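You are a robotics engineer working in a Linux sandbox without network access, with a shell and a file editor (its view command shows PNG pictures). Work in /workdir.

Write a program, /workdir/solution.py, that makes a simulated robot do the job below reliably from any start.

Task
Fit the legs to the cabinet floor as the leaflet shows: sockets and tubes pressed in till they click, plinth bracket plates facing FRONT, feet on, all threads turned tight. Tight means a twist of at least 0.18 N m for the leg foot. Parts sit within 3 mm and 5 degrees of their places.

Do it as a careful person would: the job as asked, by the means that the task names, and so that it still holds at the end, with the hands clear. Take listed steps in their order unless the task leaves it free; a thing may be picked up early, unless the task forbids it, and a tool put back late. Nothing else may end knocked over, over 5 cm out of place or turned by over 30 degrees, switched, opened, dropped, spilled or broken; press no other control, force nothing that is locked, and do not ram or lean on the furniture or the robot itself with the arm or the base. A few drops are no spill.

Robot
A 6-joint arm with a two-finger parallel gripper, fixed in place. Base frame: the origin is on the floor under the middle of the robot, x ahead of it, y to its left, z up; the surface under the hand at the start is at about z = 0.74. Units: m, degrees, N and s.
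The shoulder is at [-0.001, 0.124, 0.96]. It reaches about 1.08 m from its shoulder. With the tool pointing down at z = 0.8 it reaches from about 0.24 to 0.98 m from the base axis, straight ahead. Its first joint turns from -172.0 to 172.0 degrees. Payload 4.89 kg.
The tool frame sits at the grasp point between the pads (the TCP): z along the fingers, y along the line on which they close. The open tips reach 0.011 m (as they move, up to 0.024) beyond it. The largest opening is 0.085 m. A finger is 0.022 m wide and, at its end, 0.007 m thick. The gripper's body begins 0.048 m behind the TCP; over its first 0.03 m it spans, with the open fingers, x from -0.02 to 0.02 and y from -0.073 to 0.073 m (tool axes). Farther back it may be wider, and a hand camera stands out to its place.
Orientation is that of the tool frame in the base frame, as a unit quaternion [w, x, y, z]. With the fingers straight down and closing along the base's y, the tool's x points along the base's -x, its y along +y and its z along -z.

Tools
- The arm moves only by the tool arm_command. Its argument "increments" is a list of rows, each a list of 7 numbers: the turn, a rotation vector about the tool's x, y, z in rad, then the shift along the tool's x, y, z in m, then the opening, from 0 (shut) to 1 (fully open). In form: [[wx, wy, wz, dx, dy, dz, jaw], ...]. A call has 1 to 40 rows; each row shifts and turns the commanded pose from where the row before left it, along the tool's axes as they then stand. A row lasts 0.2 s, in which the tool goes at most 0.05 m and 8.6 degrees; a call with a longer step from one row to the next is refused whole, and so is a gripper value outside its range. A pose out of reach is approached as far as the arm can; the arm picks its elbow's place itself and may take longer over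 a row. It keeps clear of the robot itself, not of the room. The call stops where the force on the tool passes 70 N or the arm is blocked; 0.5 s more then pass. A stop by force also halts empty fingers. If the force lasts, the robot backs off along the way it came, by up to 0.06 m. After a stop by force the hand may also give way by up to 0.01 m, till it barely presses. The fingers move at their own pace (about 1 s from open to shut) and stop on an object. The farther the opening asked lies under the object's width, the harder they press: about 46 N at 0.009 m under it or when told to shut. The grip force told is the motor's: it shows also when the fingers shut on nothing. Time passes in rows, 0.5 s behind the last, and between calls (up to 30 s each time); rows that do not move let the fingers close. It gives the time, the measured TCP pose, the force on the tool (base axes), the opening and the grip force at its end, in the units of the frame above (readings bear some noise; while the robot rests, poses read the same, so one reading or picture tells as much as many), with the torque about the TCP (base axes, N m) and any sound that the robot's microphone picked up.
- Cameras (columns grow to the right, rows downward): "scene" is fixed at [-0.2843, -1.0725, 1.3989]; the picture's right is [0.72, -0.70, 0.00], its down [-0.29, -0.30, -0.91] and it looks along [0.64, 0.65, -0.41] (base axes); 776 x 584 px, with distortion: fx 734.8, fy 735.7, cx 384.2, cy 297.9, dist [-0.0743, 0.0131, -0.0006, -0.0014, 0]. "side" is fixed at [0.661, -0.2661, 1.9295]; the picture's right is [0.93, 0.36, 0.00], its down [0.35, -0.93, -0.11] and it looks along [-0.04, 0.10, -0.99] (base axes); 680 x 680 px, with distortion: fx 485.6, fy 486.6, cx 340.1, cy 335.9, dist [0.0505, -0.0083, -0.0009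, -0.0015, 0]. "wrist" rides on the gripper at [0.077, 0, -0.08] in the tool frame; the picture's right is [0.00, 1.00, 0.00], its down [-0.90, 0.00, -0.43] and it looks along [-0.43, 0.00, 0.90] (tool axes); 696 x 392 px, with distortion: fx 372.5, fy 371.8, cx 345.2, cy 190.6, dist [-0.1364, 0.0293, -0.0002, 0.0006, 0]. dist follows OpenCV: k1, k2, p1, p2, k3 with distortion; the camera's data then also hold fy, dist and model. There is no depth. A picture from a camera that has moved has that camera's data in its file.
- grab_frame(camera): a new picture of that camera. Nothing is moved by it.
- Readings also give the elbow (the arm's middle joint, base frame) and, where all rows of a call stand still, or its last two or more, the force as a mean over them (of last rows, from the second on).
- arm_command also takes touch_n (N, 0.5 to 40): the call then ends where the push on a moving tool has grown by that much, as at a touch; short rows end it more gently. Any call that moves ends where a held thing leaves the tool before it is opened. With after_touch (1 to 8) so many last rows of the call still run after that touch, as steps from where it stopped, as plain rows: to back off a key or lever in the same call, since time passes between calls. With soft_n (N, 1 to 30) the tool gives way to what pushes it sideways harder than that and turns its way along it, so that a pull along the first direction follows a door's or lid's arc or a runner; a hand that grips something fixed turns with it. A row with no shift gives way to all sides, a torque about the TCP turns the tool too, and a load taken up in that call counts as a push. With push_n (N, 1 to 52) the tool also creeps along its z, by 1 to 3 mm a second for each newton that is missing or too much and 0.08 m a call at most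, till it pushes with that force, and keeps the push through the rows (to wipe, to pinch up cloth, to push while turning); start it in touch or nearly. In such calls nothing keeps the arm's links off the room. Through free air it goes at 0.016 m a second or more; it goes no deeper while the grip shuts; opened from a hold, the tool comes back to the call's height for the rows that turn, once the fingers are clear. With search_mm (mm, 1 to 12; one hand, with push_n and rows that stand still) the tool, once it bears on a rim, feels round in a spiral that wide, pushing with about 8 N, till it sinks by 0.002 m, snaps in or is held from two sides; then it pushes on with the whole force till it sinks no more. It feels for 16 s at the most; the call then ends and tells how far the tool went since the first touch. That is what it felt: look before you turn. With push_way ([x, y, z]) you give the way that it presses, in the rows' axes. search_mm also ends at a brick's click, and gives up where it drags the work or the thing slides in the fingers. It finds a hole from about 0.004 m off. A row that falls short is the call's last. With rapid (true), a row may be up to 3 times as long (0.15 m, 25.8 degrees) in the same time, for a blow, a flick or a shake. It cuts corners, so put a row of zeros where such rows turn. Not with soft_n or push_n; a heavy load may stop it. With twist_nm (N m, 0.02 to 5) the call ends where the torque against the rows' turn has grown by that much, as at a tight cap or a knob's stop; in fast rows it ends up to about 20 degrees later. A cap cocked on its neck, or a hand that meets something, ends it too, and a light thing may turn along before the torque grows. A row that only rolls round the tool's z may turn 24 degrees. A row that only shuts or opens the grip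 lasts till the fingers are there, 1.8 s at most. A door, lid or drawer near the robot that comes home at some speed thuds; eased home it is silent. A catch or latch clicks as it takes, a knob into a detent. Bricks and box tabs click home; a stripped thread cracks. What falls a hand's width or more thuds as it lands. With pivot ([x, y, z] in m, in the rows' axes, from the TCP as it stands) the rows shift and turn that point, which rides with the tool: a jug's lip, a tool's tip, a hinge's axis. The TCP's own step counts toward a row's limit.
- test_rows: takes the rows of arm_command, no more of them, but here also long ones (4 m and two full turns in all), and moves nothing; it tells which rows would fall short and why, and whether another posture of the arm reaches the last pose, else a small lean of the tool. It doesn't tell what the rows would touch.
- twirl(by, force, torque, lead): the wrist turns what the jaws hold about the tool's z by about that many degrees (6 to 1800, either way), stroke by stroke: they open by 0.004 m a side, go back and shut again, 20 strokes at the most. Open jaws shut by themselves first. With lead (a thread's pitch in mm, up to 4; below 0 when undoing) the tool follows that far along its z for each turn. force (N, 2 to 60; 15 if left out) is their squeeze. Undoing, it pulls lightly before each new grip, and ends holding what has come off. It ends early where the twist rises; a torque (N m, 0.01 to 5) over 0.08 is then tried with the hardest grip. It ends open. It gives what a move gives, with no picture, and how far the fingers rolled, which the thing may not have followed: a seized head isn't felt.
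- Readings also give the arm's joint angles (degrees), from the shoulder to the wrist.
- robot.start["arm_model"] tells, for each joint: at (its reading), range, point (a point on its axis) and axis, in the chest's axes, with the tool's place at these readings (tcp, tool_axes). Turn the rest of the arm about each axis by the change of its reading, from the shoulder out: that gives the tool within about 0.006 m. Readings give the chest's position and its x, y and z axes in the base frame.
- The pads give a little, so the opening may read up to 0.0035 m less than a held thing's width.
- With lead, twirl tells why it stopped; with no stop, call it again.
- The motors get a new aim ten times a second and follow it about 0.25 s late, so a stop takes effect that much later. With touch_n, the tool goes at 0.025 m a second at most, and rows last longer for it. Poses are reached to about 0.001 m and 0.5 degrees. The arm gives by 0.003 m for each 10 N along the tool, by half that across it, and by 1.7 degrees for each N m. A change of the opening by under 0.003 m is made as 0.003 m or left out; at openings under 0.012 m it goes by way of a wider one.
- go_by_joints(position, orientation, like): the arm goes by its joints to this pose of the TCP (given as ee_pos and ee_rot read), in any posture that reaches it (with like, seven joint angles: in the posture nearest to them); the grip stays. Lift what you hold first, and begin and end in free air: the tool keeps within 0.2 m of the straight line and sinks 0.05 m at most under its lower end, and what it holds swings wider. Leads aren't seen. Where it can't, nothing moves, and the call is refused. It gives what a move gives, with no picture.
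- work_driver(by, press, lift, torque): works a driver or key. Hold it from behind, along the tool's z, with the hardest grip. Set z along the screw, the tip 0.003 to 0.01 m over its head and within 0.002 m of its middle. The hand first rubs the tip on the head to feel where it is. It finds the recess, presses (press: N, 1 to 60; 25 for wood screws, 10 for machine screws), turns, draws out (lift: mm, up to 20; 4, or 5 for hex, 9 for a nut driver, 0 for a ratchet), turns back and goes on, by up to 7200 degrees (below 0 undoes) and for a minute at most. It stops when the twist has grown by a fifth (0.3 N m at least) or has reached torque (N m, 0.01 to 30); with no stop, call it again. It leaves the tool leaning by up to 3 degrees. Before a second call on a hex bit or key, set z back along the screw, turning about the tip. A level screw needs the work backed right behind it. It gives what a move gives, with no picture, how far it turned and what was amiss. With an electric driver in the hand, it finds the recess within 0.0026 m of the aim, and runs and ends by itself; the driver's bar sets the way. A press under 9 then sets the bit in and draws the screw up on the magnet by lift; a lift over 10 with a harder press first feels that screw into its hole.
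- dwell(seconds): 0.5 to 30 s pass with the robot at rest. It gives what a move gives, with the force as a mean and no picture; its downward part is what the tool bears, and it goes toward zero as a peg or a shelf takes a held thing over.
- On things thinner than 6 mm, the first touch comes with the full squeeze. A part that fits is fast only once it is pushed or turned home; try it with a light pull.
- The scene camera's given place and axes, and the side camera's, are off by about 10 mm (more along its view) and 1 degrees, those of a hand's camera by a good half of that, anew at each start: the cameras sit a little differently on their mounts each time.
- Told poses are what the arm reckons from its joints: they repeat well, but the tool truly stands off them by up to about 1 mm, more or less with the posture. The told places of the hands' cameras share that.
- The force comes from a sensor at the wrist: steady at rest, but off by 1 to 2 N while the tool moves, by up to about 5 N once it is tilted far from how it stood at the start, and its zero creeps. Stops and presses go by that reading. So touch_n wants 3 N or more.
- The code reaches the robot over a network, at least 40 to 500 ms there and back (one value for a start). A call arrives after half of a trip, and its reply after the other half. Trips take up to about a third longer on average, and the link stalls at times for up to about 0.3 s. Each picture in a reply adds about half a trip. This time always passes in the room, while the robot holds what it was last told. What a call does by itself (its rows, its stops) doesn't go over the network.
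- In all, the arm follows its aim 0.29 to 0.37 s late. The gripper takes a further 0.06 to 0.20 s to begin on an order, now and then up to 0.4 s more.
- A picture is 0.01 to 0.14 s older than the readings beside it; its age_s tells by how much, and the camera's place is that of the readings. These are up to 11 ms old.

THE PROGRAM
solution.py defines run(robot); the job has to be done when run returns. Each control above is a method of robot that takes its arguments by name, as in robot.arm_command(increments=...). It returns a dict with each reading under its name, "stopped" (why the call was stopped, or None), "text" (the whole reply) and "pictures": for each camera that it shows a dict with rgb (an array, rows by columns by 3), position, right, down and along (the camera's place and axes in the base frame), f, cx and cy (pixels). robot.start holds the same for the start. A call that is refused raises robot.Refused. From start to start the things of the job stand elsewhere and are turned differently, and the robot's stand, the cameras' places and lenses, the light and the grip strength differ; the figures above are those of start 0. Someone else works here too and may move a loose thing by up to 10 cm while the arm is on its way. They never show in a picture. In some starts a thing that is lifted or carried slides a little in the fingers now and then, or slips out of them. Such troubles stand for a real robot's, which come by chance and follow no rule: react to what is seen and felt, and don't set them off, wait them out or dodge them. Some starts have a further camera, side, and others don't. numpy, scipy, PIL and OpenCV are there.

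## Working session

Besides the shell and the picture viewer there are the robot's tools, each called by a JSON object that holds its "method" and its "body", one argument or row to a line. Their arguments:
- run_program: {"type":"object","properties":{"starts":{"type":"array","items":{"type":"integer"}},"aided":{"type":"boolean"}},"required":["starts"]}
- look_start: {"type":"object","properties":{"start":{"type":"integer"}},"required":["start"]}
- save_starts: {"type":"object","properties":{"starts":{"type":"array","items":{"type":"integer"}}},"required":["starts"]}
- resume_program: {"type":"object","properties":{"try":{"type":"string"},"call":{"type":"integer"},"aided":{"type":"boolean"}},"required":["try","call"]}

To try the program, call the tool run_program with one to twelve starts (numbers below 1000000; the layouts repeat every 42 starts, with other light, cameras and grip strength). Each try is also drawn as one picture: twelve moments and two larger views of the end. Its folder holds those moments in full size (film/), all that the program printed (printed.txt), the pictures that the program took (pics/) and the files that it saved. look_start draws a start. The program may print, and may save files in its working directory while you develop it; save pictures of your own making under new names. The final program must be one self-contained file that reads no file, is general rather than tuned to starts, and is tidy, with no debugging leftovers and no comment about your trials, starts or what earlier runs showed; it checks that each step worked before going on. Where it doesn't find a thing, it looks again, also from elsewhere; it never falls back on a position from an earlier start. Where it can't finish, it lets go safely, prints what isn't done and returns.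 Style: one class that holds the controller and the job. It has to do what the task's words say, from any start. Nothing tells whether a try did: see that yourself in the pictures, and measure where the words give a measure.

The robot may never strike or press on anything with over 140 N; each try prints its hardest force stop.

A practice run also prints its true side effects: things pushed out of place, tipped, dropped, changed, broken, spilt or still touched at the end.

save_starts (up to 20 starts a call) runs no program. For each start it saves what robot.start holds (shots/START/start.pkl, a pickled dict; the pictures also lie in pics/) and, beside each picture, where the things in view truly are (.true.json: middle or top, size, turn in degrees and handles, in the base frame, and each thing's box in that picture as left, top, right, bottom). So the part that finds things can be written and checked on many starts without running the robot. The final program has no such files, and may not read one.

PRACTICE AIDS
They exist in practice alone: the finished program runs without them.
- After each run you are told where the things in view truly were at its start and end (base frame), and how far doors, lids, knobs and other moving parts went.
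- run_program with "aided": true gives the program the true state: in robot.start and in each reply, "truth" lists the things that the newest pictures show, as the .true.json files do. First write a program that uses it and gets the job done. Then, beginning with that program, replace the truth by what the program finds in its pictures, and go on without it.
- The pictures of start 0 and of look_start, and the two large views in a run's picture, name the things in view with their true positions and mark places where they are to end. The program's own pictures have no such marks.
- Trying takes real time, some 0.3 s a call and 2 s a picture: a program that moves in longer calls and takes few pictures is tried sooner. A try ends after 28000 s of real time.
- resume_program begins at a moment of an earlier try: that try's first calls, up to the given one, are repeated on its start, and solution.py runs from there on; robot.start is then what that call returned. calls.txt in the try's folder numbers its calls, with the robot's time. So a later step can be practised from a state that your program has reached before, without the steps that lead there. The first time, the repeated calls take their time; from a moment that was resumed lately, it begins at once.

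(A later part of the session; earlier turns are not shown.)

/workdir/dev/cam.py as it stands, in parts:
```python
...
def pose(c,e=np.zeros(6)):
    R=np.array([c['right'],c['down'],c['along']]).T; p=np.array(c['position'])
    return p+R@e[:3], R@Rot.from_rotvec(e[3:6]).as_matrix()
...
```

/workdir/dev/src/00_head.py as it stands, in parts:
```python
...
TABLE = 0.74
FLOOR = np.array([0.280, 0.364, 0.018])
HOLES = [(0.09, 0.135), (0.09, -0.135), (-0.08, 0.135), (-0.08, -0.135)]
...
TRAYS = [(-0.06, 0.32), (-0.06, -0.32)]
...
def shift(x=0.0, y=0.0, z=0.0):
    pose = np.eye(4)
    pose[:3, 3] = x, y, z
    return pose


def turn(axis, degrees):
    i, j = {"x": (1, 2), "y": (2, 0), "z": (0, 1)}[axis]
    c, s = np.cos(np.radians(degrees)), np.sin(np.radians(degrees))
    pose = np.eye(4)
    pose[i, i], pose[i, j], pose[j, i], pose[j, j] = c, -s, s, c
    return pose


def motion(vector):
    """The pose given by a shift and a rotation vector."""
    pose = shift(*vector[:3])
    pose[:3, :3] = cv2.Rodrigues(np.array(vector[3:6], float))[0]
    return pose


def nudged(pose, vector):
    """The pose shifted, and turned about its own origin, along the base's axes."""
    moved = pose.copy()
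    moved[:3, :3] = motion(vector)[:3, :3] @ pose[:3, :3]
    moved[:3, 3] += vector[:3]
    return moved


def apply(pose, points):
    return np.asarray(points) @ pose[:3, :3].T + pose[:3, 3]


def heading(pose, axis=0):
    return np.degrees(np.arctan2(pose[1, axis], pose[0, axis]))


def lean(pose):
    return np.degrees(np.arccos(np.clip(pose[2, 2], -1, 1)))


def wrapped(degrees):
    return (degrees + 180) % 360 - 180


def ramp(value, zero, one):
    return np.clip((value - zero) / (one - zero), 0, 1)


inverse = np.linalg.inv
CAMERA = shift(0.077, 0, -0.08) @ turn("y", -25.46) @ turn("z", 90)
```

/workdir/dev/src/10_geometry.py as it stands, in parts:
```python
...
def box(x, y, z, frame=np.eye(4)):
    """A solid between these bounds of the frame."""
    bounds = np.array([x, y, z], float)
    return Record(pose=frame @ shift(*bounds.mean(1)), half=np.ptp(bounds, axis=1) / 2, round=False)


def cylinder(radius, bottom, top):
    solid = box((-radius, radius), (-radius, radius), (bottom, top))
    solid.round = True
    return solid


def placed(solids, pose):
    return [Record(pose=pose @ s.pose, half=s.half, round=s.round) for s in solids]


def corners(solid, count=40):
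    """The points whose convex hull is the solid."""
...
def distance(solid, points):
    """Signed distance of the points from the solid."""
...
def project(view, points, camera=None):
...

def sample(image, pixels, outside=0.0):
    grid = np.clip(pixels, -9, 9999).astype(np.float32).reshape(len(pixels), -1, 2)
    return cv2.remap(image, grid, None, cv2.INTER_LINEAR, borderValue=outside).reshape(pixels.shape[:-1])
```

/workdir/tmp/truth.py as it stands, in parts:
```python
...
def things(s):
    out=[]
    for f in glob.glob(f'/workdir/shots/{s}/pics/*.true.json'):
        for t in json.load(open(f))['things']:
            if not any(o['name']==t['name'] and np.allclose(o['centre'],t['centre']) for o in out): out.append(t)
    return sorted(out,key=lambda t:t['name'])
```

View /workdir/tmp/a.png

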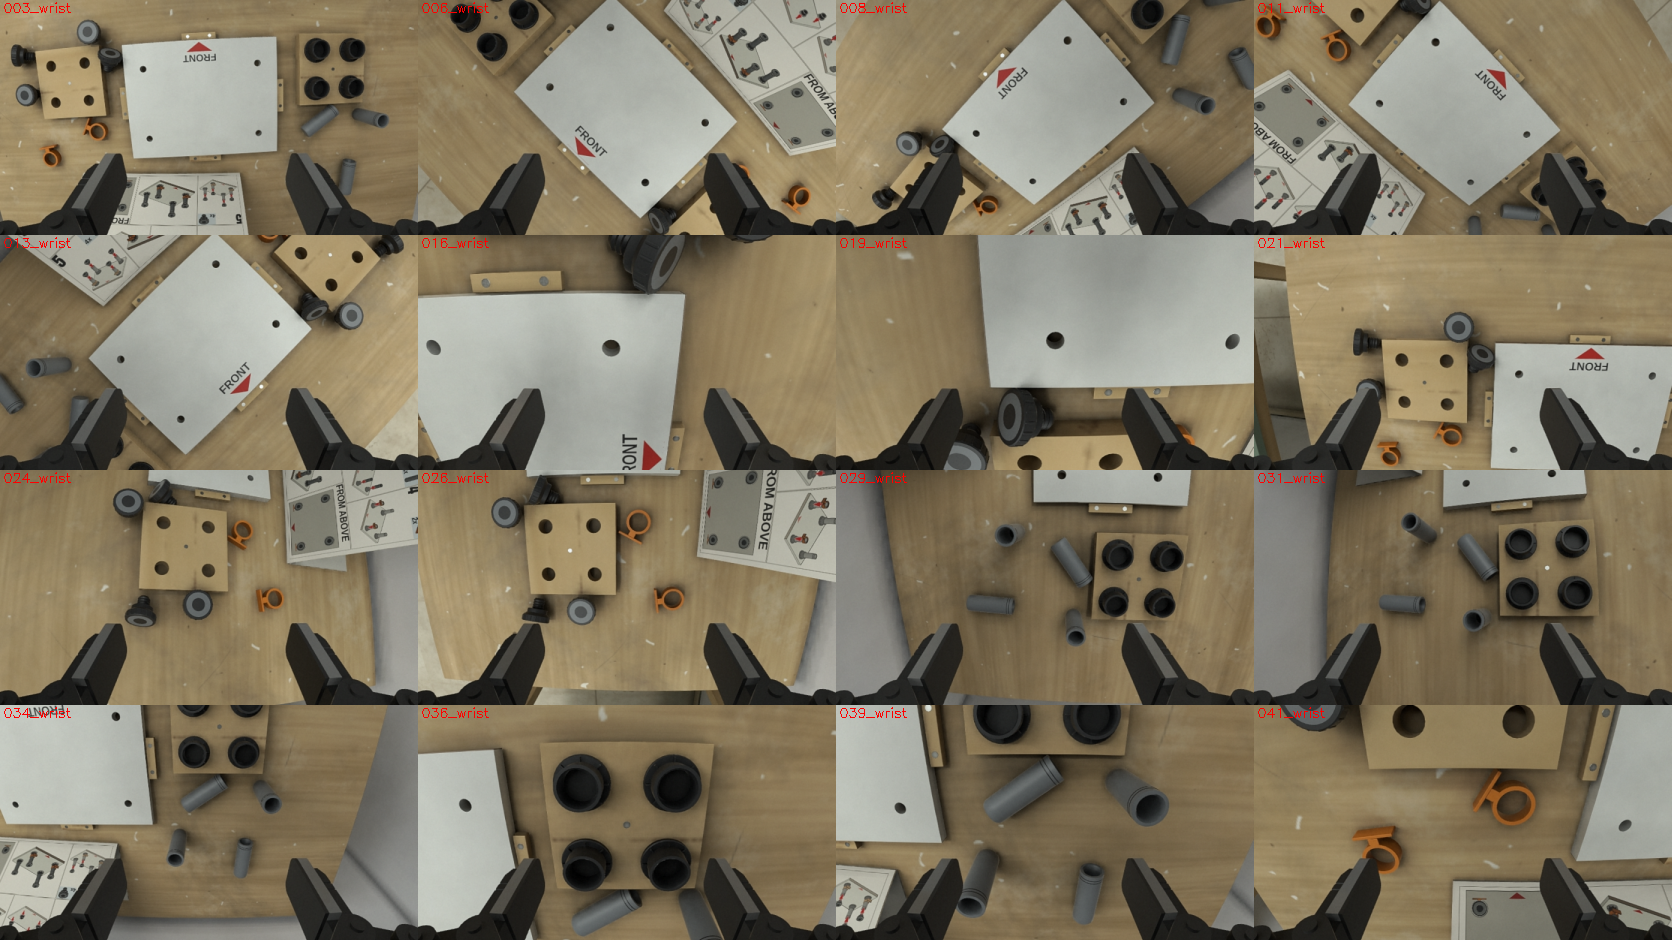

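```bash
cd /workdir && cat > dev/src/20_models.py <<'E'


def hull(view, solid):
    """The solid's outline, anticlockwise in the picture's axes: points and their pixels."""
    points = corners(solid)
    pixels = project(view, points).astype(np.float32)
    order = cv2.convexHull(pixels, returnPoints=False).ravel()
    return points[order], pixels[order]


def paint(image, view, solids, value=1):
    for solid in solids:
        if apply(inverse(view.pose), solid.pose[:3, 3])[2] > 0.02:
            cv2.fillConvexPoly(image, (hull(view, solid)[1] * 8).astype(np.int32), value, shift=3)
    return image


def cover(view, solids, margin=0):
    """The pixels that the solids cover."""
    mask = paint(np.zeros(view.rgb.shape[:2], np.uint8), view, solids)
    return cv2.dilate(mask, np.ones((2 * margin + 1,) * 2, np.uint8)) > 0


def outline(view, solids, spacing=3.0):
    """Points on the joint outline of the solids, with their outward normals in the picture."""
    hulls = [hull(view, solid) for solid in solids]
    found = []
    for index, (points, pixels) in enumerate(hulls):
        sides = np.roll(pixels, -1, 0) - pixels
        lengths = np.linalg.norm(sides, axis=1) + 1e-6
        along = np.r_[0, np.cumsum(lengths)]
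        place = np.interp(np.arange(0.5, along[-1], max(spacing, along[-1] / 150)), along, np.arange(len(along)))
        side = np.minimum(place.astype(int), len(points) - 1)
        spots = points[side] + (np.roll(points, -1, 0) - points)[side] * (place - side)[:, None]
        normals = (sides[:, ::-1] * [1, -1] / lengths[:, None])[side]
        probes = project(view, spots) + 1.5 * normals
        free = np.ones(len(spots), bool)
        for _, other in hulls[:index] + hulls[index + 1:]:
            outward = (np.roll(other, -1, 0) - other)[:, ::-1] * [1, -1]
            free &= (probes @ outward.T > (other * outward).sum(1)).any(1)
        found.append(np.c_[spots, normals][free])
    found = np.vstack(found)
    return found[:, :3], found[:, 3:]


def find_edges(view, solids, colour, reach, hidden):
    """Where the outline truly runs: its points, their normals and the pixels found for them."""
    points, normals = outline(view, solids)
    steps = np.arange(-reach - 3, reach + 3.1, 0.5)
    probes = project(view, points)[:, None] + steps[:, None] * normals[:, None]
    rise = gaussian_filter1d(sample(view.contrast[colour], probes), 1.5, axis=1, order=1)
    leaves = -gaussian_filter1d(sample(view.colours[colour], probes), 3.0, axis=1, order=1)
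    strength = np.maximum(rise, 0) * np.clip(leaves * 12, 0.15, 1) * np.exp(-0.5 * (steps / reach) ** 2)
    strength[sample(hidden, probes, 1.0) > 0] = 0
    rows, best = np.arange(len(points)), strength[:, 6:-6].argmax(1) + 6
    for _ in range(3):
        best += rise[rows[:, None], best[:, None] + [-1, 0, 1]].argmax(1) - 1
    before, peak, after = (rise[rows, best + k] for k in (-1, 0, 1))
    offset = steps[best] + 0.25 * np.clip((after - before) / (2 * peak - before - after + 1e-9), -1, 1)
    open_view = sample(hidden, project(view, points), 1.0) == 0
    good = (strength[rows, best] > 0.002) & open_view
    return points[good], normals[good], (project(view, points) + offset[:, None] * normals)[good], open_view.sum()


# --------------------------------------------------------------------- parts, bench and hand

# Each part has its origin on its axis at half height. shade: brightness beside the bench's wood;
# rests: leans at which it can lie; seat: height of the origin over the fitted floor.
PARTS = {
    "socket": Record(
        solids=[cylinder(0.0075, -0.0195, -0.0075), cylinder(0.029, -0.0075, -0.0035),
                cylinder(0.022, -0.0035, 0.0195)],
        colour="grey", shade=0.27, rests=(0, 28, 107, 180), seat=0.0075),
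    "tube": Record(
        solids=[cylinder(0.017, -0.0475, 0.0475)],
        colour="grey", shade=0.72, rests=(0, 90), seat=0.0525),
    "bracket": Record(
        solids=[cylinder(0.022, -0.008, 0.008), box((-0.030, -0.020), (-0.006, 0.006), (-0.008, 0.008)),
                box((-0.033, -0.030), (-0.024, 0.024), (-0.009, 0.009))],
        colour="orange", shade=0.72, rests=(0, 90, -90), seat=0.0355),
    "foot": Record(
        solids=[cylinder(0.011, -0.024, -0.002), cylinder(0.020, -0.002, 0.012), cylinder(0.026, 0.012, 0.024)],
        colour="grey", shade=0.36, rests=(0, 36, 66, 180), seat=0.102),
}
FOOT_RING = [cylinder(0.021, 0.024, 0.024), cylinder(0.011, 0.024, 0.024)]
TRAY_TOP = 0.026
BOARD = box((-FLOOR[0] / 2, FLOOR[0] / 2), (-FLOOR[1] / 2, FLOOR[1] / 2), (0, FLOOR[2]))
FIXTURES = [BOARD, box((-0.157, 0.157), (-0.04, 0.04), (0, 0.012)), box((-0.04, 0.04), (-0.199, 0.199), (0, 0.012)),
            *(box((x - 0.085, x + 0.085), (y - 0.085, y + 0.085), (0, TRAY_TOP)) for x, y in TRAYS)]
TRAY_HOLES = [(x + dx, y + dy) for x, y in TRAYS for dx, dy in product((-0.045, 0.045), repeat=2)]
TOP = box((-0.40, 0.39), (-0.72, 0.62), (-0.1, 0))


def tip_reach(opening):
    """How far the fingertips stand beyond the TCP."""
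    return np.sqrt(0.05715 ** 2 - (opening / 2 - 0.0049) ** 2) - 0.0325


def fingers(opening):
    half, tip = opening / 2, tip_reach(opening)
    return [box((-width, width), side * (half + np.array(y)), z) for side in (-1, 1) for width, y, z in (
        (0.011, (0, 0.007), (tip - 0.038, tip)),
        (0.008, (0.007, 0.0135), (tip - 0.044, tip - 0.008)),
        (0.018, (0, 0.032), (tip - 0.075, tip - 0.043)))]
E
cat > dev/src/40_see.py <<'E'

    # ------------------------------------------------------------------------------ seeing

    def prepare(self, picture, mount):
        """The picture with its camera, and with maps of how much each pixel looks like a part."""
        told = shift(*picture["position"])
        told[:3, :3] = np.transpose([picture["right"], picture["down"], picture["along"]])
        rgb = cv2.GaussianBlur(picture["rgb"].astype(np.float32), (0, 0), 0.7) / self.cast
        warmth = np.log((rgb[..., 0] + 12) / (rgb[..., 2] + 12))
        wood = (warmth > 0.2) & (warmth < 0.6)
        red, green, blue = cv2.split(rgb / np.median(rgb[..., 1][wood] if wood.mean() > 0.02 else 0.75 * rgb))
        neutral = ramp(warmth, 0.22, 0.10)
        return Record(
            told=told, pose=told @ mount, rgb=rgb, shade=green, dist=picture.get("dist", np.zeros(5)),
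            focal=np.array([picture["f"], picture.get("fy", picture["f"])]),
            centre=np.array([picture["cx"], picture["cy"]]), hidden=np.zeros(green.shape, np.float32),
            colours={"grey": neutral * ramp(green, 1.15, 0.95),
                     "white": ramp(warmth, 0.4, 0.2) * ramp(blue / np.percentile(blue, 97), 0.55, 0.75),
                     "orange": ramp(warmth, 0.55, 0.8),
                     "red": ramp(red / (green + 0.02), 1.3, 1.8) * ramp(green / (blue + 0.02), 1.5, 1.3)},
            contrast={"grey": red - 0.6 * blue, "orange": blue - 0.6 * red, "white": 0.5 * red - blue})

    def photo(self):
        view = self.prepare(self.robot.grab_frame(camera="wrist")["pictures"]["wrist"], self.mount)
        hand = placed(fingers(self.state["opening"]), view.told @ inverse(CAMERA))
        view.hidden = cover(view, hand, 4).astype(np.float32)
        return view

    @staticmethod
    def spot_floor(view):
        """The bench frame from the white board with its red arrow, or None."""
        cell = 0.005
        x, y = np.mgrid[-0.5:1.3:cell, -1.2:1.2:cell]
        pixels = project(view, np.dstack([x, y, np.full(x.shape, TABLE + FLOOR[2])]))
        white, red = sample(view.colours["white"], pixels, 0.5), sample(view.colours["red"], pixels)
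        patch = np.mgrid[-54:55, -54:55, :1].transpose(1, 2, 3, 0)[:, :, 0] * cell
        best, bench = 0.7, None
        for yaw in range(0, 360, 3):
            u, v, _ = apply(turn("z", -yaw), patch).transpose(2, 0, 1)
            beyond = np.maximum(abs(u) - FLOOR[0] / 2, abs(v) - FLOOR[1] / 2)
            rim, around = (beyond > -0.06) & (beyond < -0.005), (beyond > 0.005) & (beyond < 0.04)
            arrow = np.hypot(u + 0.12, v) < 0.02
            score = (cv2.filter2D(white, -1, rim / rim.sum() - around / around.sum())
                     + np.minimum(cv2.filter2D(red, -1, arrow / arrow.sum()), 0.25))
            if score.max() > best:
                best, bench = score.max(), shift(x.flat[score.argmax()], y.flat[score.argmax()], TABLE) @ turn("z", yaw)
        return bench

    @staticmethod
    def spot_hole(view, near, reach):
        """The middle of the round dark hole in the floor within reach of a point, or None."""
        cell, size = 0.0004, reach + 0.012
        patch = near + np.mgrid[-size:size:cell, -size:size:cell, :1].transpose(1, 2, 3, 0)[:, :, 0]
        shade = sample(view.shade, project(view, patch))
        around = cv2.morphologyEx(cv2.blur(shade, (7, 7)), cv2.MORPH_CLOSE, np.ones((57, 57), np.uint8))
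        _, labels, blobs, _ = cv2.connectedComponentsWithStats((shade < 0.78 * around).astype(np.uint8))
        for label, (_, _, width, height, area) in enumerate(blobs):
            if 0.0145 < width * cell < 0.0185 and abs(width - height) <= 3 and 0.73 < area / (width * height) < 0.85:
                return patch[labels == label].mean(0)
        return None

    def calibrate(self, views):
        """Finds the floor's place and how the hand camera sits on its mount from the four holes."""
        holes = np.c_[HOLES, np.full(4, FLOOR[2])]
        for reach in (0.03, 0.006):
            seen = [(view, hole, self.spot_hole(view, apply(self.bench, hole), reach))
                    for view in views for hole in holes]
            seen = [(view, hole, project(view, spot)) for view, hole, spot in seen if spot is not None]
            if len(seen) < 10:
                return False

            def errors(x):
                bench = self.bench @ motion([*x[6:8], 0, 0, 0, x[8]])
                return np.concatenate([project(view, apply(bench, hole), view.told @ motion(x[:6])) - pixel
                                       for view, hole, pixel in seen] + [x[:6] * 20])

            result = least_squares(errors, np.zeros(9), loss="soft_l1", f_scale=0.5, x_scale=0.001)
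            self.mount = motion(result.x[:6])
            self.bench = self.bench @ motion([*result.x[6:8], 0, 0, 0, result.x[8]])
            for view in views:
                view.pose = view.told @ self.mount
        return np.median(np.abs(result.fun)) < 0.7

    @staticmethod
    def fit(model, pose, views, slack, reach=0.006, axes=np.eye(4), others=()):
        """Moves the model onto its outline in the views.

        slack: how far it may shift (m) along and turn (degrees) about the axes. others: solids
        that hide it. Gives the pose and the share of the outline that was found in its place.
        """
        basis = np.kron(np.eye(2), axes[:3, :3]) * np.r_[slack[:3], np.radians(slack[3:])]
        hidden = [np.maximum(view.hidden, cover(view, others, 2)) for view in views]
        x, share = np.zeros(6), 0.0
        for scale in (1, 0.7, 0.4, 0.2, 0):
            now = nudged(pose, basis @ x)
            steps = [nudged(pose, basis @ (x + 0.01 * unit)) @ inverse(now) for unit in np.eye(6)]
            rows, total = [], 0
            for view, mask in zip(views, hidden):
                pixels = max(2.5, scale * reach * view.focal[0] / np.linalg.norm(now[:3, 3] - view.pose[:3, 3]))
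                points, normals, found, count = find_edges(view, placed(model.solids, now), model.colour, pixels, mask)
                rows.append(np.transpose([((project(view, apply(step, points)) - found) * normals).sum(1)
                                          for step in [np.eye(4), *steps]]))
                total += count
            rows = np.vstack(rows)
            if len(rows) < 12:
                return pose, 0.0
            slopes, change = (rows[:, 1:] - rows[:, :1]) * 100, np.zeros(6)
            for width in (8, 4, 2, 1, 0.7):
                error = rows[:, 0] + slopes @ change
                weighted = slopes.T * 0.25 / (1 + (error / max(width * scale * 2, 0.7)) ** 2)
                change = -np.linalg.solve(weighted @ slopes + np.eye(6), weighted @ rows[:, 0] + x)
            x += change
            share = (np.abs(rows[:, 0] + slopes @ change) < 1.5).sum() / total
        return nudged(pose, basis @ x), share

    @staticmethod
    def likeness(kind, pose, view):
        """The pixels that the part would cover, and how well each of them suits it (0 to 1)."""
        model = PARTS[kind]
        shade = paint(np.zeros_like(view.shade), view, placed(model.solids, pose), model.shade)
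        if kind == "foot" and apply(inverse(pose), view.pose[:3, 3])[2] > 0.024:
            for disc, value in zip(placed(FOOT_RING, pose), (0.8, model.shade)):
                paint(shade, view, [disc], value)
        where = np.flatnonzero(shade > view.hidden)
        error = np.abs(np.log((view.shade.flat[where] + 0.1) / (shade.flat[where] + 0.1)))
        return where, view.colours[model.colour].flat[where] * (1 - 0.6 * ramp(error, 0.15, 0.7))

    def guesses(self, views):
        """Rough poses at which parts could lie on the bench, going by the colours in the views."""
        low, high = corners(TOP)[[0, -1]]
        cells = np.mgrid[low[0]:high[0]:0.005, low[1]:high[1]:0.005, :1].reshape(3, -1).T
        for solid in FIXTURES[::-1]:
            cells[distance(solid, cells + [0, 0, 0.001]) < 0, 2] = 2 * solid.half[2]
        cells = apply(self.bench, cells)

        def coloured(points, colour):
            pixels = [project(view, points) for view in views]
            seen = np.array([sample(view.hidden, at, 1.0) == 0 for view, at in zip(views, pixels)])
            value = np.array([sample(view.colours[colour], at) for view, at in zip(views, pixels)])
            return (value * seen).sum(0) / np.maximum(seen.sum(0), 2)

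        found = []
        for kind, model in PARTS.items():
            inner = np.vstack([0.8 * corners(s, 6) + 0.2 * s.pose[:3, 3] for s in model.solids])
            for tilt in model.rests:
                rest = turn("y", tilt)
                spots = cells + [0, 0, resting_height(kind, rest)]
                spots = spots[coloured(spots[:, None] + inner[::3] * [1, 1, 0], model.colour).mean(1) > 0.4]
                yaws = range(0, 360, 15) if tilt % 180 or kind == "bracket" else [0]
                scores = np.array([coloured(spots[:, None] + apply(turn("z", yaw) @ rest, inner), model.colour).mean(1)
                                   for yaw in yaws] if len(spots) else [[0]])
                while scores.max() > 0.62:
                    yaw, spot = np.unravel_index(scores.argmax(), scores.shape)
                    found.append((kind, shift(*spots[spot]) @ turn("z", yaws[yaw]) @ rest))
                    alike = np.abs(wrapped(np.array(yaws) - yaws[yaw])) < 50
                    scores[np.ix_(alike, np.linalg.norm(spots - spots[spot], axis=1) < 0.02)] = 0
        for x, y in TRAY_HOLES:
            found += [(kind, self.bench @ shift(x, y, TRAY_TOP + z)) for kind, z in IN_TRAY.items()]
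        return found

    def find_parts(self, views):
        """The loose parts that best explain the views, taken one by one."""
        explained = [cover(view, self.solids(self.fitted) + self.leaflet, 2) for view in views]
        guesses = [Record(kind=kind, pose=pose, refined=False) for kind, pose in self.guesses(views)]
        for guess in guesses:
            guess.pixels = [self.likeness(guess.kind, guess.pose, view) for view in views]

        def gain(guess):
            """The newly explained area, in square millimetres a view."""
            total, shown = 0.0, []
            for view, done, (where, suits) in zip(views, explained, guess.pixels):
                area = (1000 * apply(inverse(view.pose), guess.pose[:3, 3])[2] / view.focal[0]) ** 2
                worth = (suits - 0.6) / 0.4
                total += area * np.where(done.flat[where], np.minimum(worth, 0) / 4, worth).sum()
                shown.append(area * len(where))
            return total / max(2.0, sum(shown) / max(*shown, 1.0))

        found = []
        while guesses:
            gains = [gain(guess) for guess in guesses]
            guesses = [guesses[i] for i in np.argsort(gains)[::-1] if gains[i] > -400]
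            rough = [guess for guess in guesses if gap(guess, guesses[0]) < 0.03][:6]
            rough = [guess for guess in rough if not guess.refined]
            for guess in rough:
                guess.pose, guess.share = self.fit(PARTS[guess.kind], guess.pose, views, LYING_SLACK)
                guess.pixels, guess.refined = [self.likeness(guess.kind, guess.pose, view) for view in views], True
            if guesses and not rough:
                best = guesses.pop(0)
                if gain(best) > 350 and best.share > 0.4:
                    found.append(Record(kind=best.kind, pose=best.pose, views=views, gain=gain(best), share=best.share))
                    explained = [done | cover(view, self.solids([best]), 2) for view, done in zip(views, explained)]
                    guesses = [guess for guess in guesses if gap(guess, best) > 0.028]
        return found

    @staticmethod
    def solids(parts):
        return [solid for part in parts for solid in placed(PARTS[part.kind].solids, part.pose)]
E
cat >> dev/src/20_models.py <<'E'


IN_TRAY = {"socket": 0.0075, "foot": 0.002}
LYING_SLACK = (0.01, 0.01, 0.002, 8, 8, 15)


def resting_height(kind, pose):
    """How far the part's origin lies over its lowest point."""
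    return pose[2, 3] - min(corners(solid)[:, 2].min() for solid in placed(PARTS[kind].solids, pose))


def gap(one, other):
    return np.linalg.norm(one.pose[:3, 3] - other.pose[:3, 3])
E
cat > dev/off.py <<'E'
import pickle,sys,time
sys.path.insert(0,'/workdir/tmp'); from truth import things
S='/workdir/dev/src/'
exec(open(S+'00_head.py').read()+open(S+'10_geometry.py').read()+open(S+'20_models.py').read()+'\nclass P:\n'+open(S+'40_see.py').read())
def tbench(s):
    S=[t for t in things(s) if t['name']=='leg socket']; c=np.mean([t['centre'][:2] for t in S],0)
    return shift(*c,TABLE)@turn('z',S[0]['yaw']+90)@shift(.06,-.32)
def load(s):
    B,pics=pickle.load(open(f'/workdir/runs/008_start{s}/pics.pkl','rb'))
    p=P(); p.bench=B; p.cast=np.ones(3,np.float32); p.mount=np.eye(4); p.fitted=[]; p.leaflet=[]; p.state={'opening':.085}
    def ph(i):
        p.robot=Record(grab_frame=lambda camera:{'pictures':{'wrist':pics[i]}}); return p.photo()
    V=[ph(i) for i in range(7)]; p.ok=p.calibrate(V)
    u=project(V[1],apply(p.bench,(0,0,.018))).astype(int); w=V[1].rgb[u[1]-20:u[1]+20,u[0]-20:u[0]+20].mean((0,1)); p.cast=w/w[1]
    return p,[ph(i) for i in range(len(pics))]
SETS=(2,5,8,10,14,17,20,21,22,23,26,29)
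def draw(view,items,sc=2):
    im=cv2.resize((255*(view.rgb[:,:,::-1].clip(0,255)/255)**.7).astype(np.uint8),None,fx=sc,fy=sc,interpolation=cv2.INTER_CUBIC)
    for solids,col in items:
        pts,_=outline(view,solids)
        for u in ((project(view,pts)+.5)*sc-.5).round().astype(int):
            if 0<=u[0]<im.shape[1] and 0<=u[1]<im.shape[0]: im[u[1],u[0]]=col
    return im
E
cat > tmp/t1.py <<'E'
exec(open('dev/off.py').read())
ims=[]
for s in SETS:
    p,V=load(s); E=inverse(tbench(s))@p.bench
    print(s,p.ok,(E[:2,3]*1e3).round(1),heading(E).round(2),(p.mount[:3,3]*1e3).round(1),p.cast.round(2))
    if s in(2,5,14,21):
        x,y=np.mgrid[.6:-.55:-.002,.85:-.9:-.002]; P3=apply(p.bench,np.dstack([x,y,0*x])); acc=0;n=1e-6
        for v in [V[i] for i in (0,7,8,9,10,11,12)]:
            u=project(v,P3); m=(sample(v.hidden,u,1.)==0)[...,None]; acc=acc+m*np.dstack([sample(v.rgb[...,c].copy(),u) for c in(2,1,0)]); n=n+m
        im=(acc/n).astype(np.uint8); im[::50,::3]=(0,0,255); im[::3,25::50]=(0,0,255); ims.append(im)
cv2.imwrite('tmp/a.png',np.vstack([np.hstack(ims[:2]),np.hstack(ims[2:])]))
E
python3 tmp/t1.py
```

```text
2 True [0.1 1.5] 0.15 [ 4.2  0.7 -6.2] [0.97 1.   1.01]
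5 True [-0.1 -0.5] -0.06 [ -0.2   0.3 -18.5] [0.93 1.   1.01]
8 True [-0.4  0.6] 0.19 [-1.3 -2.  -0.6] [1.03 1.   0.97]
10 True [-0.4  0.1] 0.02 [-3.4  7.  -8.9] [1.01 1.   0.92]
14 True [0.1 0.3] 0.08 [-1.3  1.9  1.8] [1.04 1.   0.92]
17 True [ 1.1 -0.5] -0.12 [-0.6  0.7 -4.1] [1.07 1.   0.95]
20 True [-0.2 -0.4] 0.05 [-0.6  1.9  1.8] [0.98 1.   0.96]
21 True [0.8 0.4] -0.05 [-1.2  3.  -0.1] [1. 1. 1.]
22 True [-0.1 -0.1] -0.02 [-4.6 -4.6  0.1] [1.04 1.   0.92]
23 True [0.  0.5] 0.08 [-1.7  1.   1.3] [1.05 1.   0.92]
26 True [-0.7 -0.2] 0.22 [-0.9  2.9  5.2] [1.04 1.   0.93]
29 True [-1.3  1.2] 0.24 [-3.7 -1.1 11.7] [1.01 1.   0.95]
```

View /workdir/tmp/a.png

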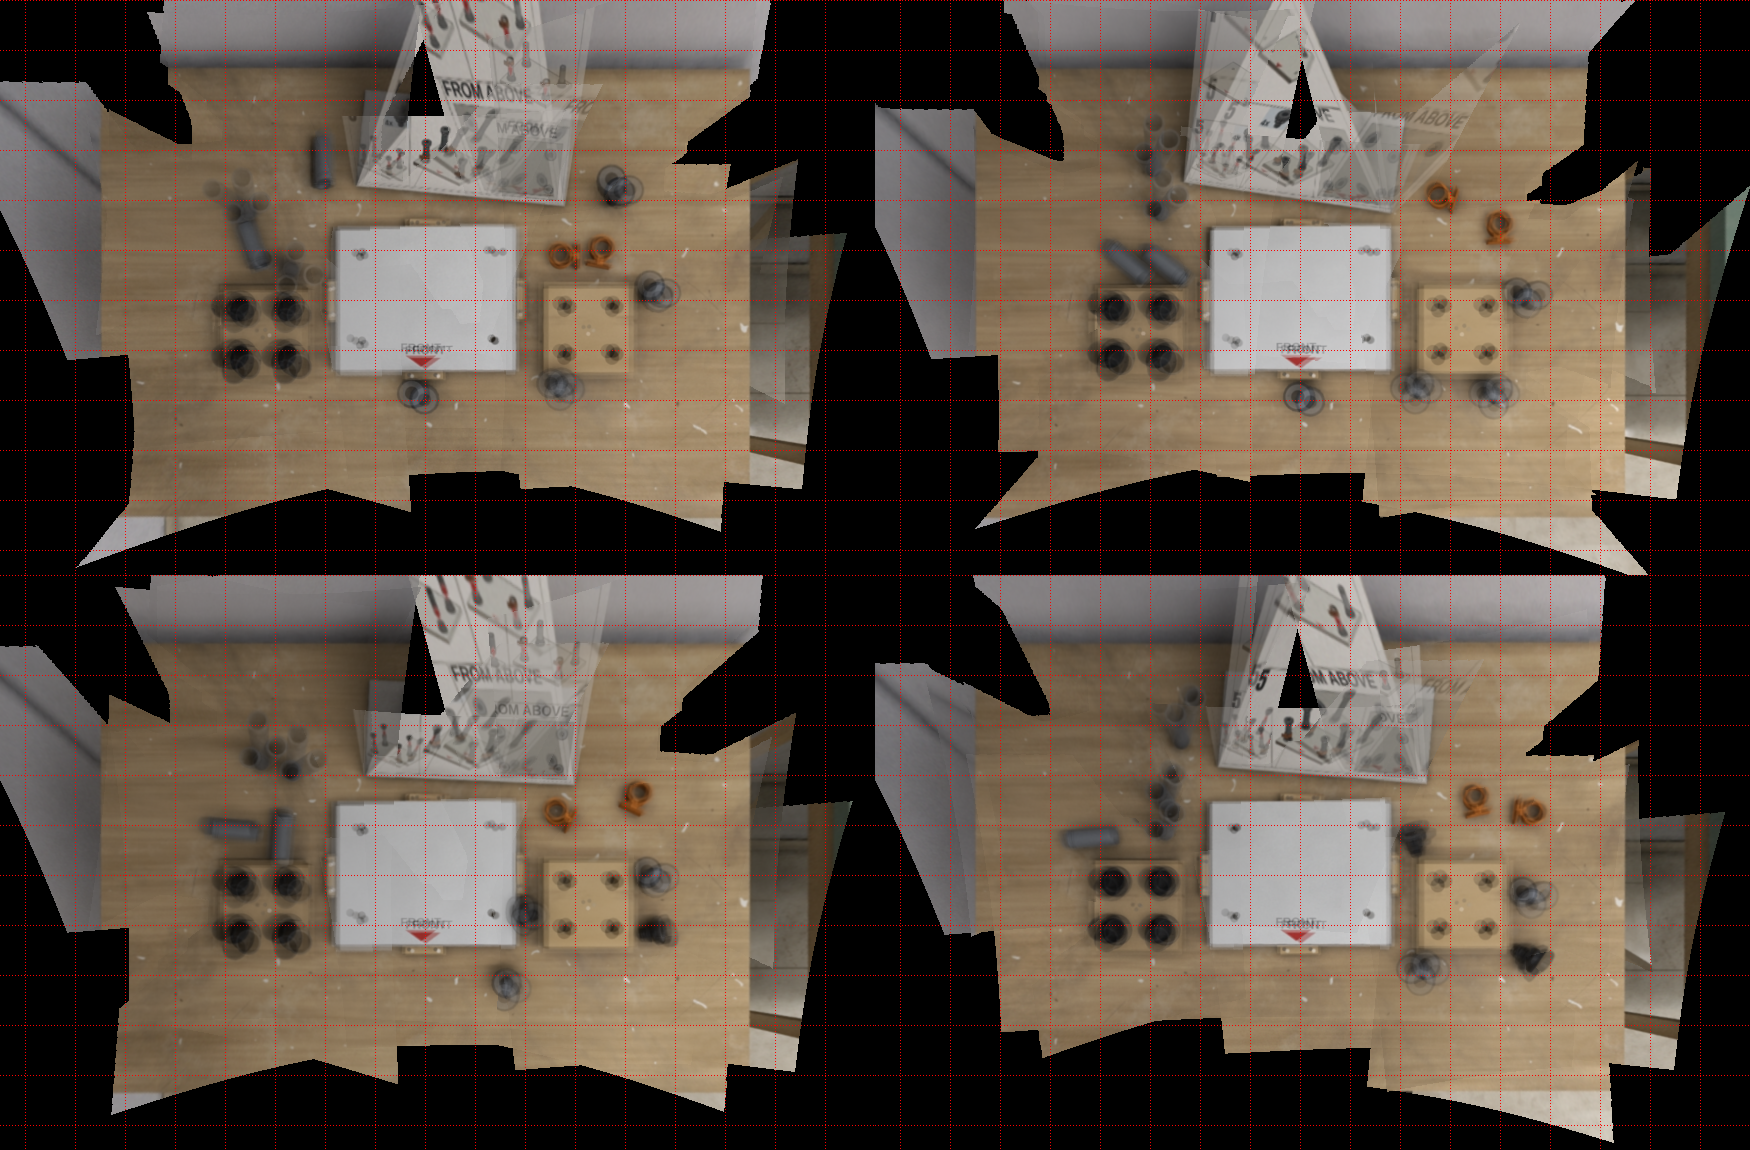

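```bash
cd /workdir && python3 - <<'E'
import re
f='dev/src/20_models.py'; s=open(f).read()
s=s.replace("TOP = box((-0.40, 0.39), (-0.72, 0.62), (-0.1, 0))","""TOP = box((-0.435, 0.465), (-0.65, 0.65), (-0.1, 0))
WALLS = [box((0.465, 0.8), (-2, 2), (-1, 2)), box((-2, 2), (0.68, 1), (-1, 2))]
SHEET = box((0, 0.297), (-0.21, 0.21), (-0.003, 0), turn("y", -63))
LEAFLET = [SHEET, box((0, 0.195), (-0.21, 0.21), (0, 0.004)),
           box((0.05, 0.2), (-0.19, 0.19), (-0.08, 0), turn("y", -63))]""")
open(f,'w').write(s)
f='dev/src/40_see.py'; s=open(f).read()
s=s.replace('''colours={"grey": neutral * ramp(green, 1.15, 0.95),''','''colours={"neutral": neutral, "grey": neutral * ramp(green, 1.15, 0.95),''')
s=s.replace('''    @staticmethod
    def fit(''','''    @staticmethod
    def coloured(views, points, colour, least=2):
        """How far each point has the colour, over the views (so many at least) that show it."""
        pixels = [project(view, points) for view in views]
        seen = np.array([sample(view.hidden, at, 1.0) == 0 for view, at in zip(views, pixels)])
        value = np.array([sample(view.colours[colour], at) for view, at in zip(views, pixels)])
        return (value * seen).sum(0) / np.maximum(seen.sum(0), least)

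    def spot_leaflet(self, views):
        """The solids of the leaflet on its stand, found by the lower part of its border, or None."""
        def border(inset):
            sides = [(up, side * (0.21 - inset), 0) for up in np.arange(0.01, 0.09, 0.015) for side in (-1, 1)]
            return apply(turn("y", -63), sides + [(inset, y, 0) for y in np.linspace(-0.2, 0.2, 12)])

        places = np.mgrid[0.14:0.32:0.005, -0.25:0.25:0.005, :1].reshape(3, -1).T
        best, found = 0.5, None
        for yaw in range(-24, 25, 2):
            inside, outside = (
                self.coloured(views, apply(self.bench, places[:, None] + apply(turn("z", yaw), border(inset))),
                              "neutral", 1).mean(1) for inset in (0.007, -0.007))
            score = inside - outside
            if score.max() > best:
                best, found = score.max(), self.bench @ shift(*places[score.argmax()]) @ turn("z", yaw)
        return None if found is None else placed(LEAFLET, found)

    @staticmethod
    def fit(''')
a=s.index("        def coloured(points"); b=s.index("        found = []\n        for kind, model")
s=s[:a]+s[b:]
s=s.replace("spots[coloured(spots","spots[self.coloured(views, spots").replace("np.array([coloured(spots","np.array([self.coloured(views, spots")
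open(f,'w').write(s)
E
cat >> dev/off.py <<'E'
def compare(s,found,side):
    B=tbench(s); T=[t for t in things(s) if t['name'].split()[0] in('leg','plinth')]; o=[]
    for f in found:
        t=min(T,key=lambda t:np.linalg.norm(f.pose[:3,3]-t['centre'])); c=f.pose[:3,3]-(.0055*f.pose[:3,0] if f.kind=='bracket' else 0)
        d=(c-t['centre'])*1e3; t['hit']=1; da=lean(f.pose)-t['tilt']
        if f.kind=='bracket': da=wrapped(heading(f.pose)-t['yaw']-90)
        bad=f.kind not in t['name'] or np.linalg.norm(d)>3.5 or abs(da)>6
        o.append('%s%d/%.1f'%(f.kind[0],f.gain,f.share)+(' BAD%s%d'%(d.round(),da) if bad else ''))
    for t in T:
        if 'hit' not in t and (t['name'] in('leg tube','leg socket'))==(side=='L'): o.append('MISS '+t['name']+str(t['tilt']))
    return ' '.join(o)
E
cat > tmp/t2.py <<'E'
exec(open('dev/off.py').read())
ims=[]
for s in SETS:
    p,V=load(s); t=time.time(); p.leaflet=p.spot_leaflet(V[:5]+V[7:13])
    for side,vs in(('L',V[10:13]),('R',V[7:10])):
        t=time.time(); F=p.find_parts(vs+V[:1]); print(s,side,'%.0fs'%(time.time()-t),compare(s,F,side),flush=True)
        if s in(2,10,20): ims.append(draw(vs[0 if side=='L' else 2],[(p.solids([f]),(0,255,0)) for f in F]+[(p.leaflet,(0,0,255))],1.2))
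cv2.imwrite('tmp/a.png',np.vstack([np.hstack(ims[i:i+2]) for i in(0,2,4)]))
E
python3 tmp/t2.py
```

```text
Traceback (most recent call last):
  File "/workdir/tmp/t2.py", line 6, in <module>
    t=time.time(); F=p.find_parts(vs+V[:1]); print(s,side,'%.0fs'%(time.time()-t),compare(s,F,side),flush=True)
                     ~~~~~~~~~~~~^^^^^^^^^^
  File "<string>", line 494, in find_parts
  File "<string>", line 478, in guesses
  File "<string>", line 399, in coloured
  File "<string>", line 188, in sample
cv2.error: OpenCV(4.12.0) /io/opencv/modules/imgproc/src/imgwarp.cpp:1713: error: (-215:Assertion failed) dst.cols < SHRT_MAX && dst.rows < SHRT_MAX && src.cols < SHRT_MAX && src.rows < SHRT_MAX in function 'remap'
```

View /workdir/tmp/a.png

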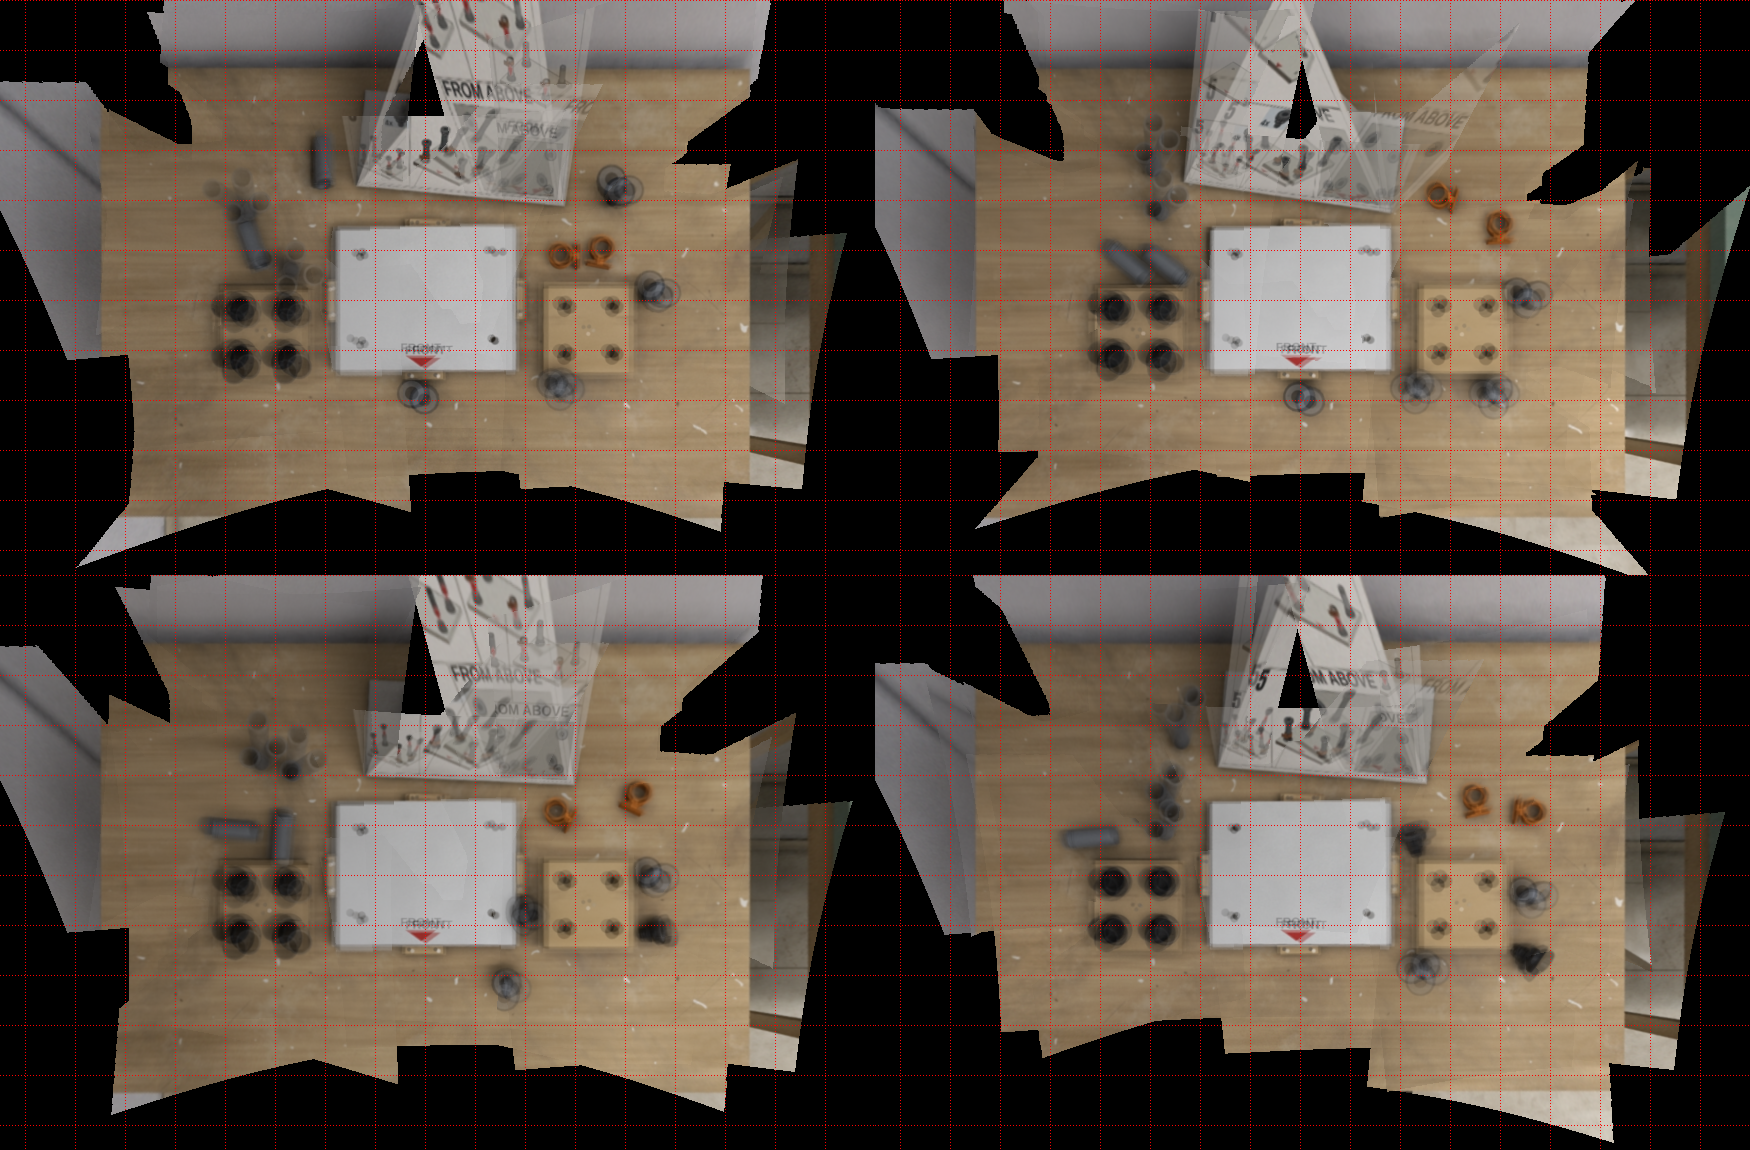

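```bash
cd /workdir && python3 - <<'E'
f='dev/src/10_geometry.py'; s=open(f).read()
a=s.index("def sample(")
s=s[:a]+'''def sample(image, pixels, outside=0.0):
    count = pixels.size // 2
    grid = np.resize(np.clip(pixels, -9, 9999).astype(np.float32), (count // 256 + 1, 256, 2))
    values = cv2.remap(image, grid, None, cv2.INTER_LINEAR, borderValue=outside)
    return values.ravel()[:count].reshape(pixels.shape[:-1])
'''
open(f,'w').write(s)
f='dev/src/40_see.py'; s=open(f).read()
s=s.replace('''        explained = [cover(view, self.solids(self.fitted) + self.leaflet, 2) for view in views]
''','''        views = [self.bench_only(view) for view in views]
        explained = [cover(view, self.solids(self.fitted), 2) for view in views]
''')
s=s.replace('''    def find_parts(''','''    def bench_only(self, view):
        """The view with the leaflet and all that lies beyond the bench top left out."""
        tiles = np.mgrid[-1:1:14j, -1:1:20j, 1:2].reshape(3, -1).T * TOP.half
        grid = project(view, apply(self.bench @ TOP.pose, tiles)).reshape(14, 20, 2).clip(-9999, 9999)
        top = np.zeros(view.hidden.shape, np.uint8)
        for i, j in product(range(13), range(19)):
            cv2.fillConvexPoly(top, grid[[i, i + 1, i + 1, i], [j, j, j + 1, j + 1]].astype(np.int32), 1)
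        beyond = (cv2.erode(top, np.ones((7, 7), np.uint8)) == 0) | cover(view, self.leaflet, 5)
        return Record(**{**vars(view), "hidden": np.maximum(view.hidden, beyond)})

    def find_parts(''')
s=s.replace('''                spots = spots[self.coloured(views, spots[:, None] + inner[::3] * [1, 1, 0], model.colour).mean(1) > 0.4]
''','''                spots = spots[self.coloured(views, spots[:, None] + ring, model.colour).mean(1) > 0.4]
''')
s=s.replace('''                spots = cells + [0, 0, resting_height(kind, rest)]
''','''                spots = cells[near.ravel()] + [0, 0, resting_height(kind, rest)]
''')
s=s.replace('''            for tilt in model.rests:
''','''            near = cv2.dilate(self.coloured(views, cells + [0, 0, 0.015], model.colour).reshape(shape),
                              np.ones((9, 9), np.uint8)) > 0.7
            for tilt in model.rests:
''')
s=s.replace('''        cells = np.mgrid[low[0]:high[0]:0.005, low[1]:high[1]:0.005, :1].reshape(3, -1).T
''','''        grid = np.mgrid[low[0]:high[0]:0.005, low[1]:high[1]:0.005, :1]
        cells, shape, ring = grid.reshape(3, -1).T, grid.shape[1:3], corners(cylinder(0.018, 0, 0), 8)[:8]
''')
s=s.replace("0.8 * corners(s, 6) + 0.2 * s.pose[:3, 3]","0.88 * corners(s, 6) + 0.12 * s.pose[:3, 3]")
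open(f,'w').write(s)
E
python3 tmp/t2.py
```

```text
2 L 3s t2694/0.7 t2345/0.7 t811/0.7 MISS leg socket0 MISS leg socket0 MISS leg socket0 MISS leg socket0 MISS leg tube0
2 R 2s f1188/0.8 f884/0.9 f867/0.9 f732/0.9 MISS plinth bracket0 MISS plinth bracket0
5 L 4s t2657/0.8 t2518/0.8 t1260/0.8 s629/1.0 t653/0.8 s554/1.0 MISS leg socket0 MISS leg socket0
5 R 2s f1399/0.9 f1048/0.9 f999/0.9 f454/0.9 MISS plinth bracket0 MISS plinth bracket0
8 L 3s t1389/0.8 t802/0.9 t612/0.8 t435/0.8 MISS leg socket0 MISS leg socket0 MISS leg socket0 MISS leg socket0
8 R 1s f1376/0.8 f1013/1.0 f747/0.9 MISS leg foot0 MISS plinth bracket0 MISS plinth bracket0
10 L 3s t1124/1.0 s583/1.0 s490/1.0 t635/0.9 t534/0.8 t460/0.7 MISS leg socket0 MISS leg socket0
10 R 1s f1293/1.0 f978/0.9 f675/0.9 f456/0.9 MISS plinth bracket0 MISS plinth bracket0
14 L 2s t1815/0.6 t2382/0.9 t599/0.9 t402/0.9 MISS leg socket0 MISS leg socket0 MISS leg socket0 MISS leg socket0
14 R 1s f1315/0.8 f534/0.9 MISS leg foot0 MISS leg foot66 MISS plinth bracket0 MISS plinth bracket0
17 L 2s t2181/1.0 t2468/0.9 t627/0.9 f416/0.5 BAD[ 3. -0. 19.]173 t456/0.9 MISS leg socket0 MISS leg socket0 MISS leg socket0
17 R 1s f855/0.8 f881/1.0 f485/0.8 MISS leg foot0 MISS plinth bracket0 MISS plinth bracket0
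20 L 2s t2557/0.9 t2174/0.9 t848/0.9 s586/1.0 f580/0.6 BAD[-0. -2. 20.]173 t645/0.9 MISS leg socket0 MISS leg socket0
20 R 1s f744/0.7 f860/0.9 f532/0.9 MISS leg foot66 MISS plinth bracket0 MISS plinth bracket0
21 L 2s t2712/1.0 t1259/0.9 s726/1.0 s678/1.0 t686/0.8 f489/0.5 BAD[ 2.  2. 20.]176 s437/1.0 t429/0.7
21 R 1s f857/0.9 f583/0.9 f389/0.9 MISS leg foot66 MISS plinth bracket0 MISS plinth bracket0
22 L 2s t2494/1.0 t2436/1.0 t1731/0.9 f413/0.5 BAD[-1. -1. 20.]174 MISS leg socket0 MISS leg socket0 MISS leg socket0 MISS leg tube0
22 R 1s f829/0.9 f982/0.9 f917/1.0 MISS leg foot0 MISS plinth bracket0 MISS plinth bracket0
23 L 2s t2380/0.6 t2463/0.9 t2103/0.8 t1998/0.9 MISS leg socket0 MISS leg socket0 MISS leg socket0 MISS leg socket0
23 R 1s f965/1.0 b376/1.0 MISS leg foot0 MISS leg foot0 MISS leg foot66 MISS plinth bracket0
26 L 2s t2579/0.9 t2440/0.9 MISS leg socket0 MISS leg socket0 MISS leg socket0 MISS leg socket0 MISS leg tube0 MISS leg tube0
26 R 1s f979/1.0 f467/0.9 b560/1.0 MISS leg foot66 MISS leg foot0 MISS plinth bracket0
29 L 1s t2463/0.8 t876/0.9 t660/0.8 MISS leg socket0 MISS leg socket0 MISS leg socket0 MISS leg socket0 MISS leg tube0
29 R 1s f544/0.8 f377/0.9 f446/1.0 f435/1.0 MISS plinth bracket0 MISS plinth bracket0
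```

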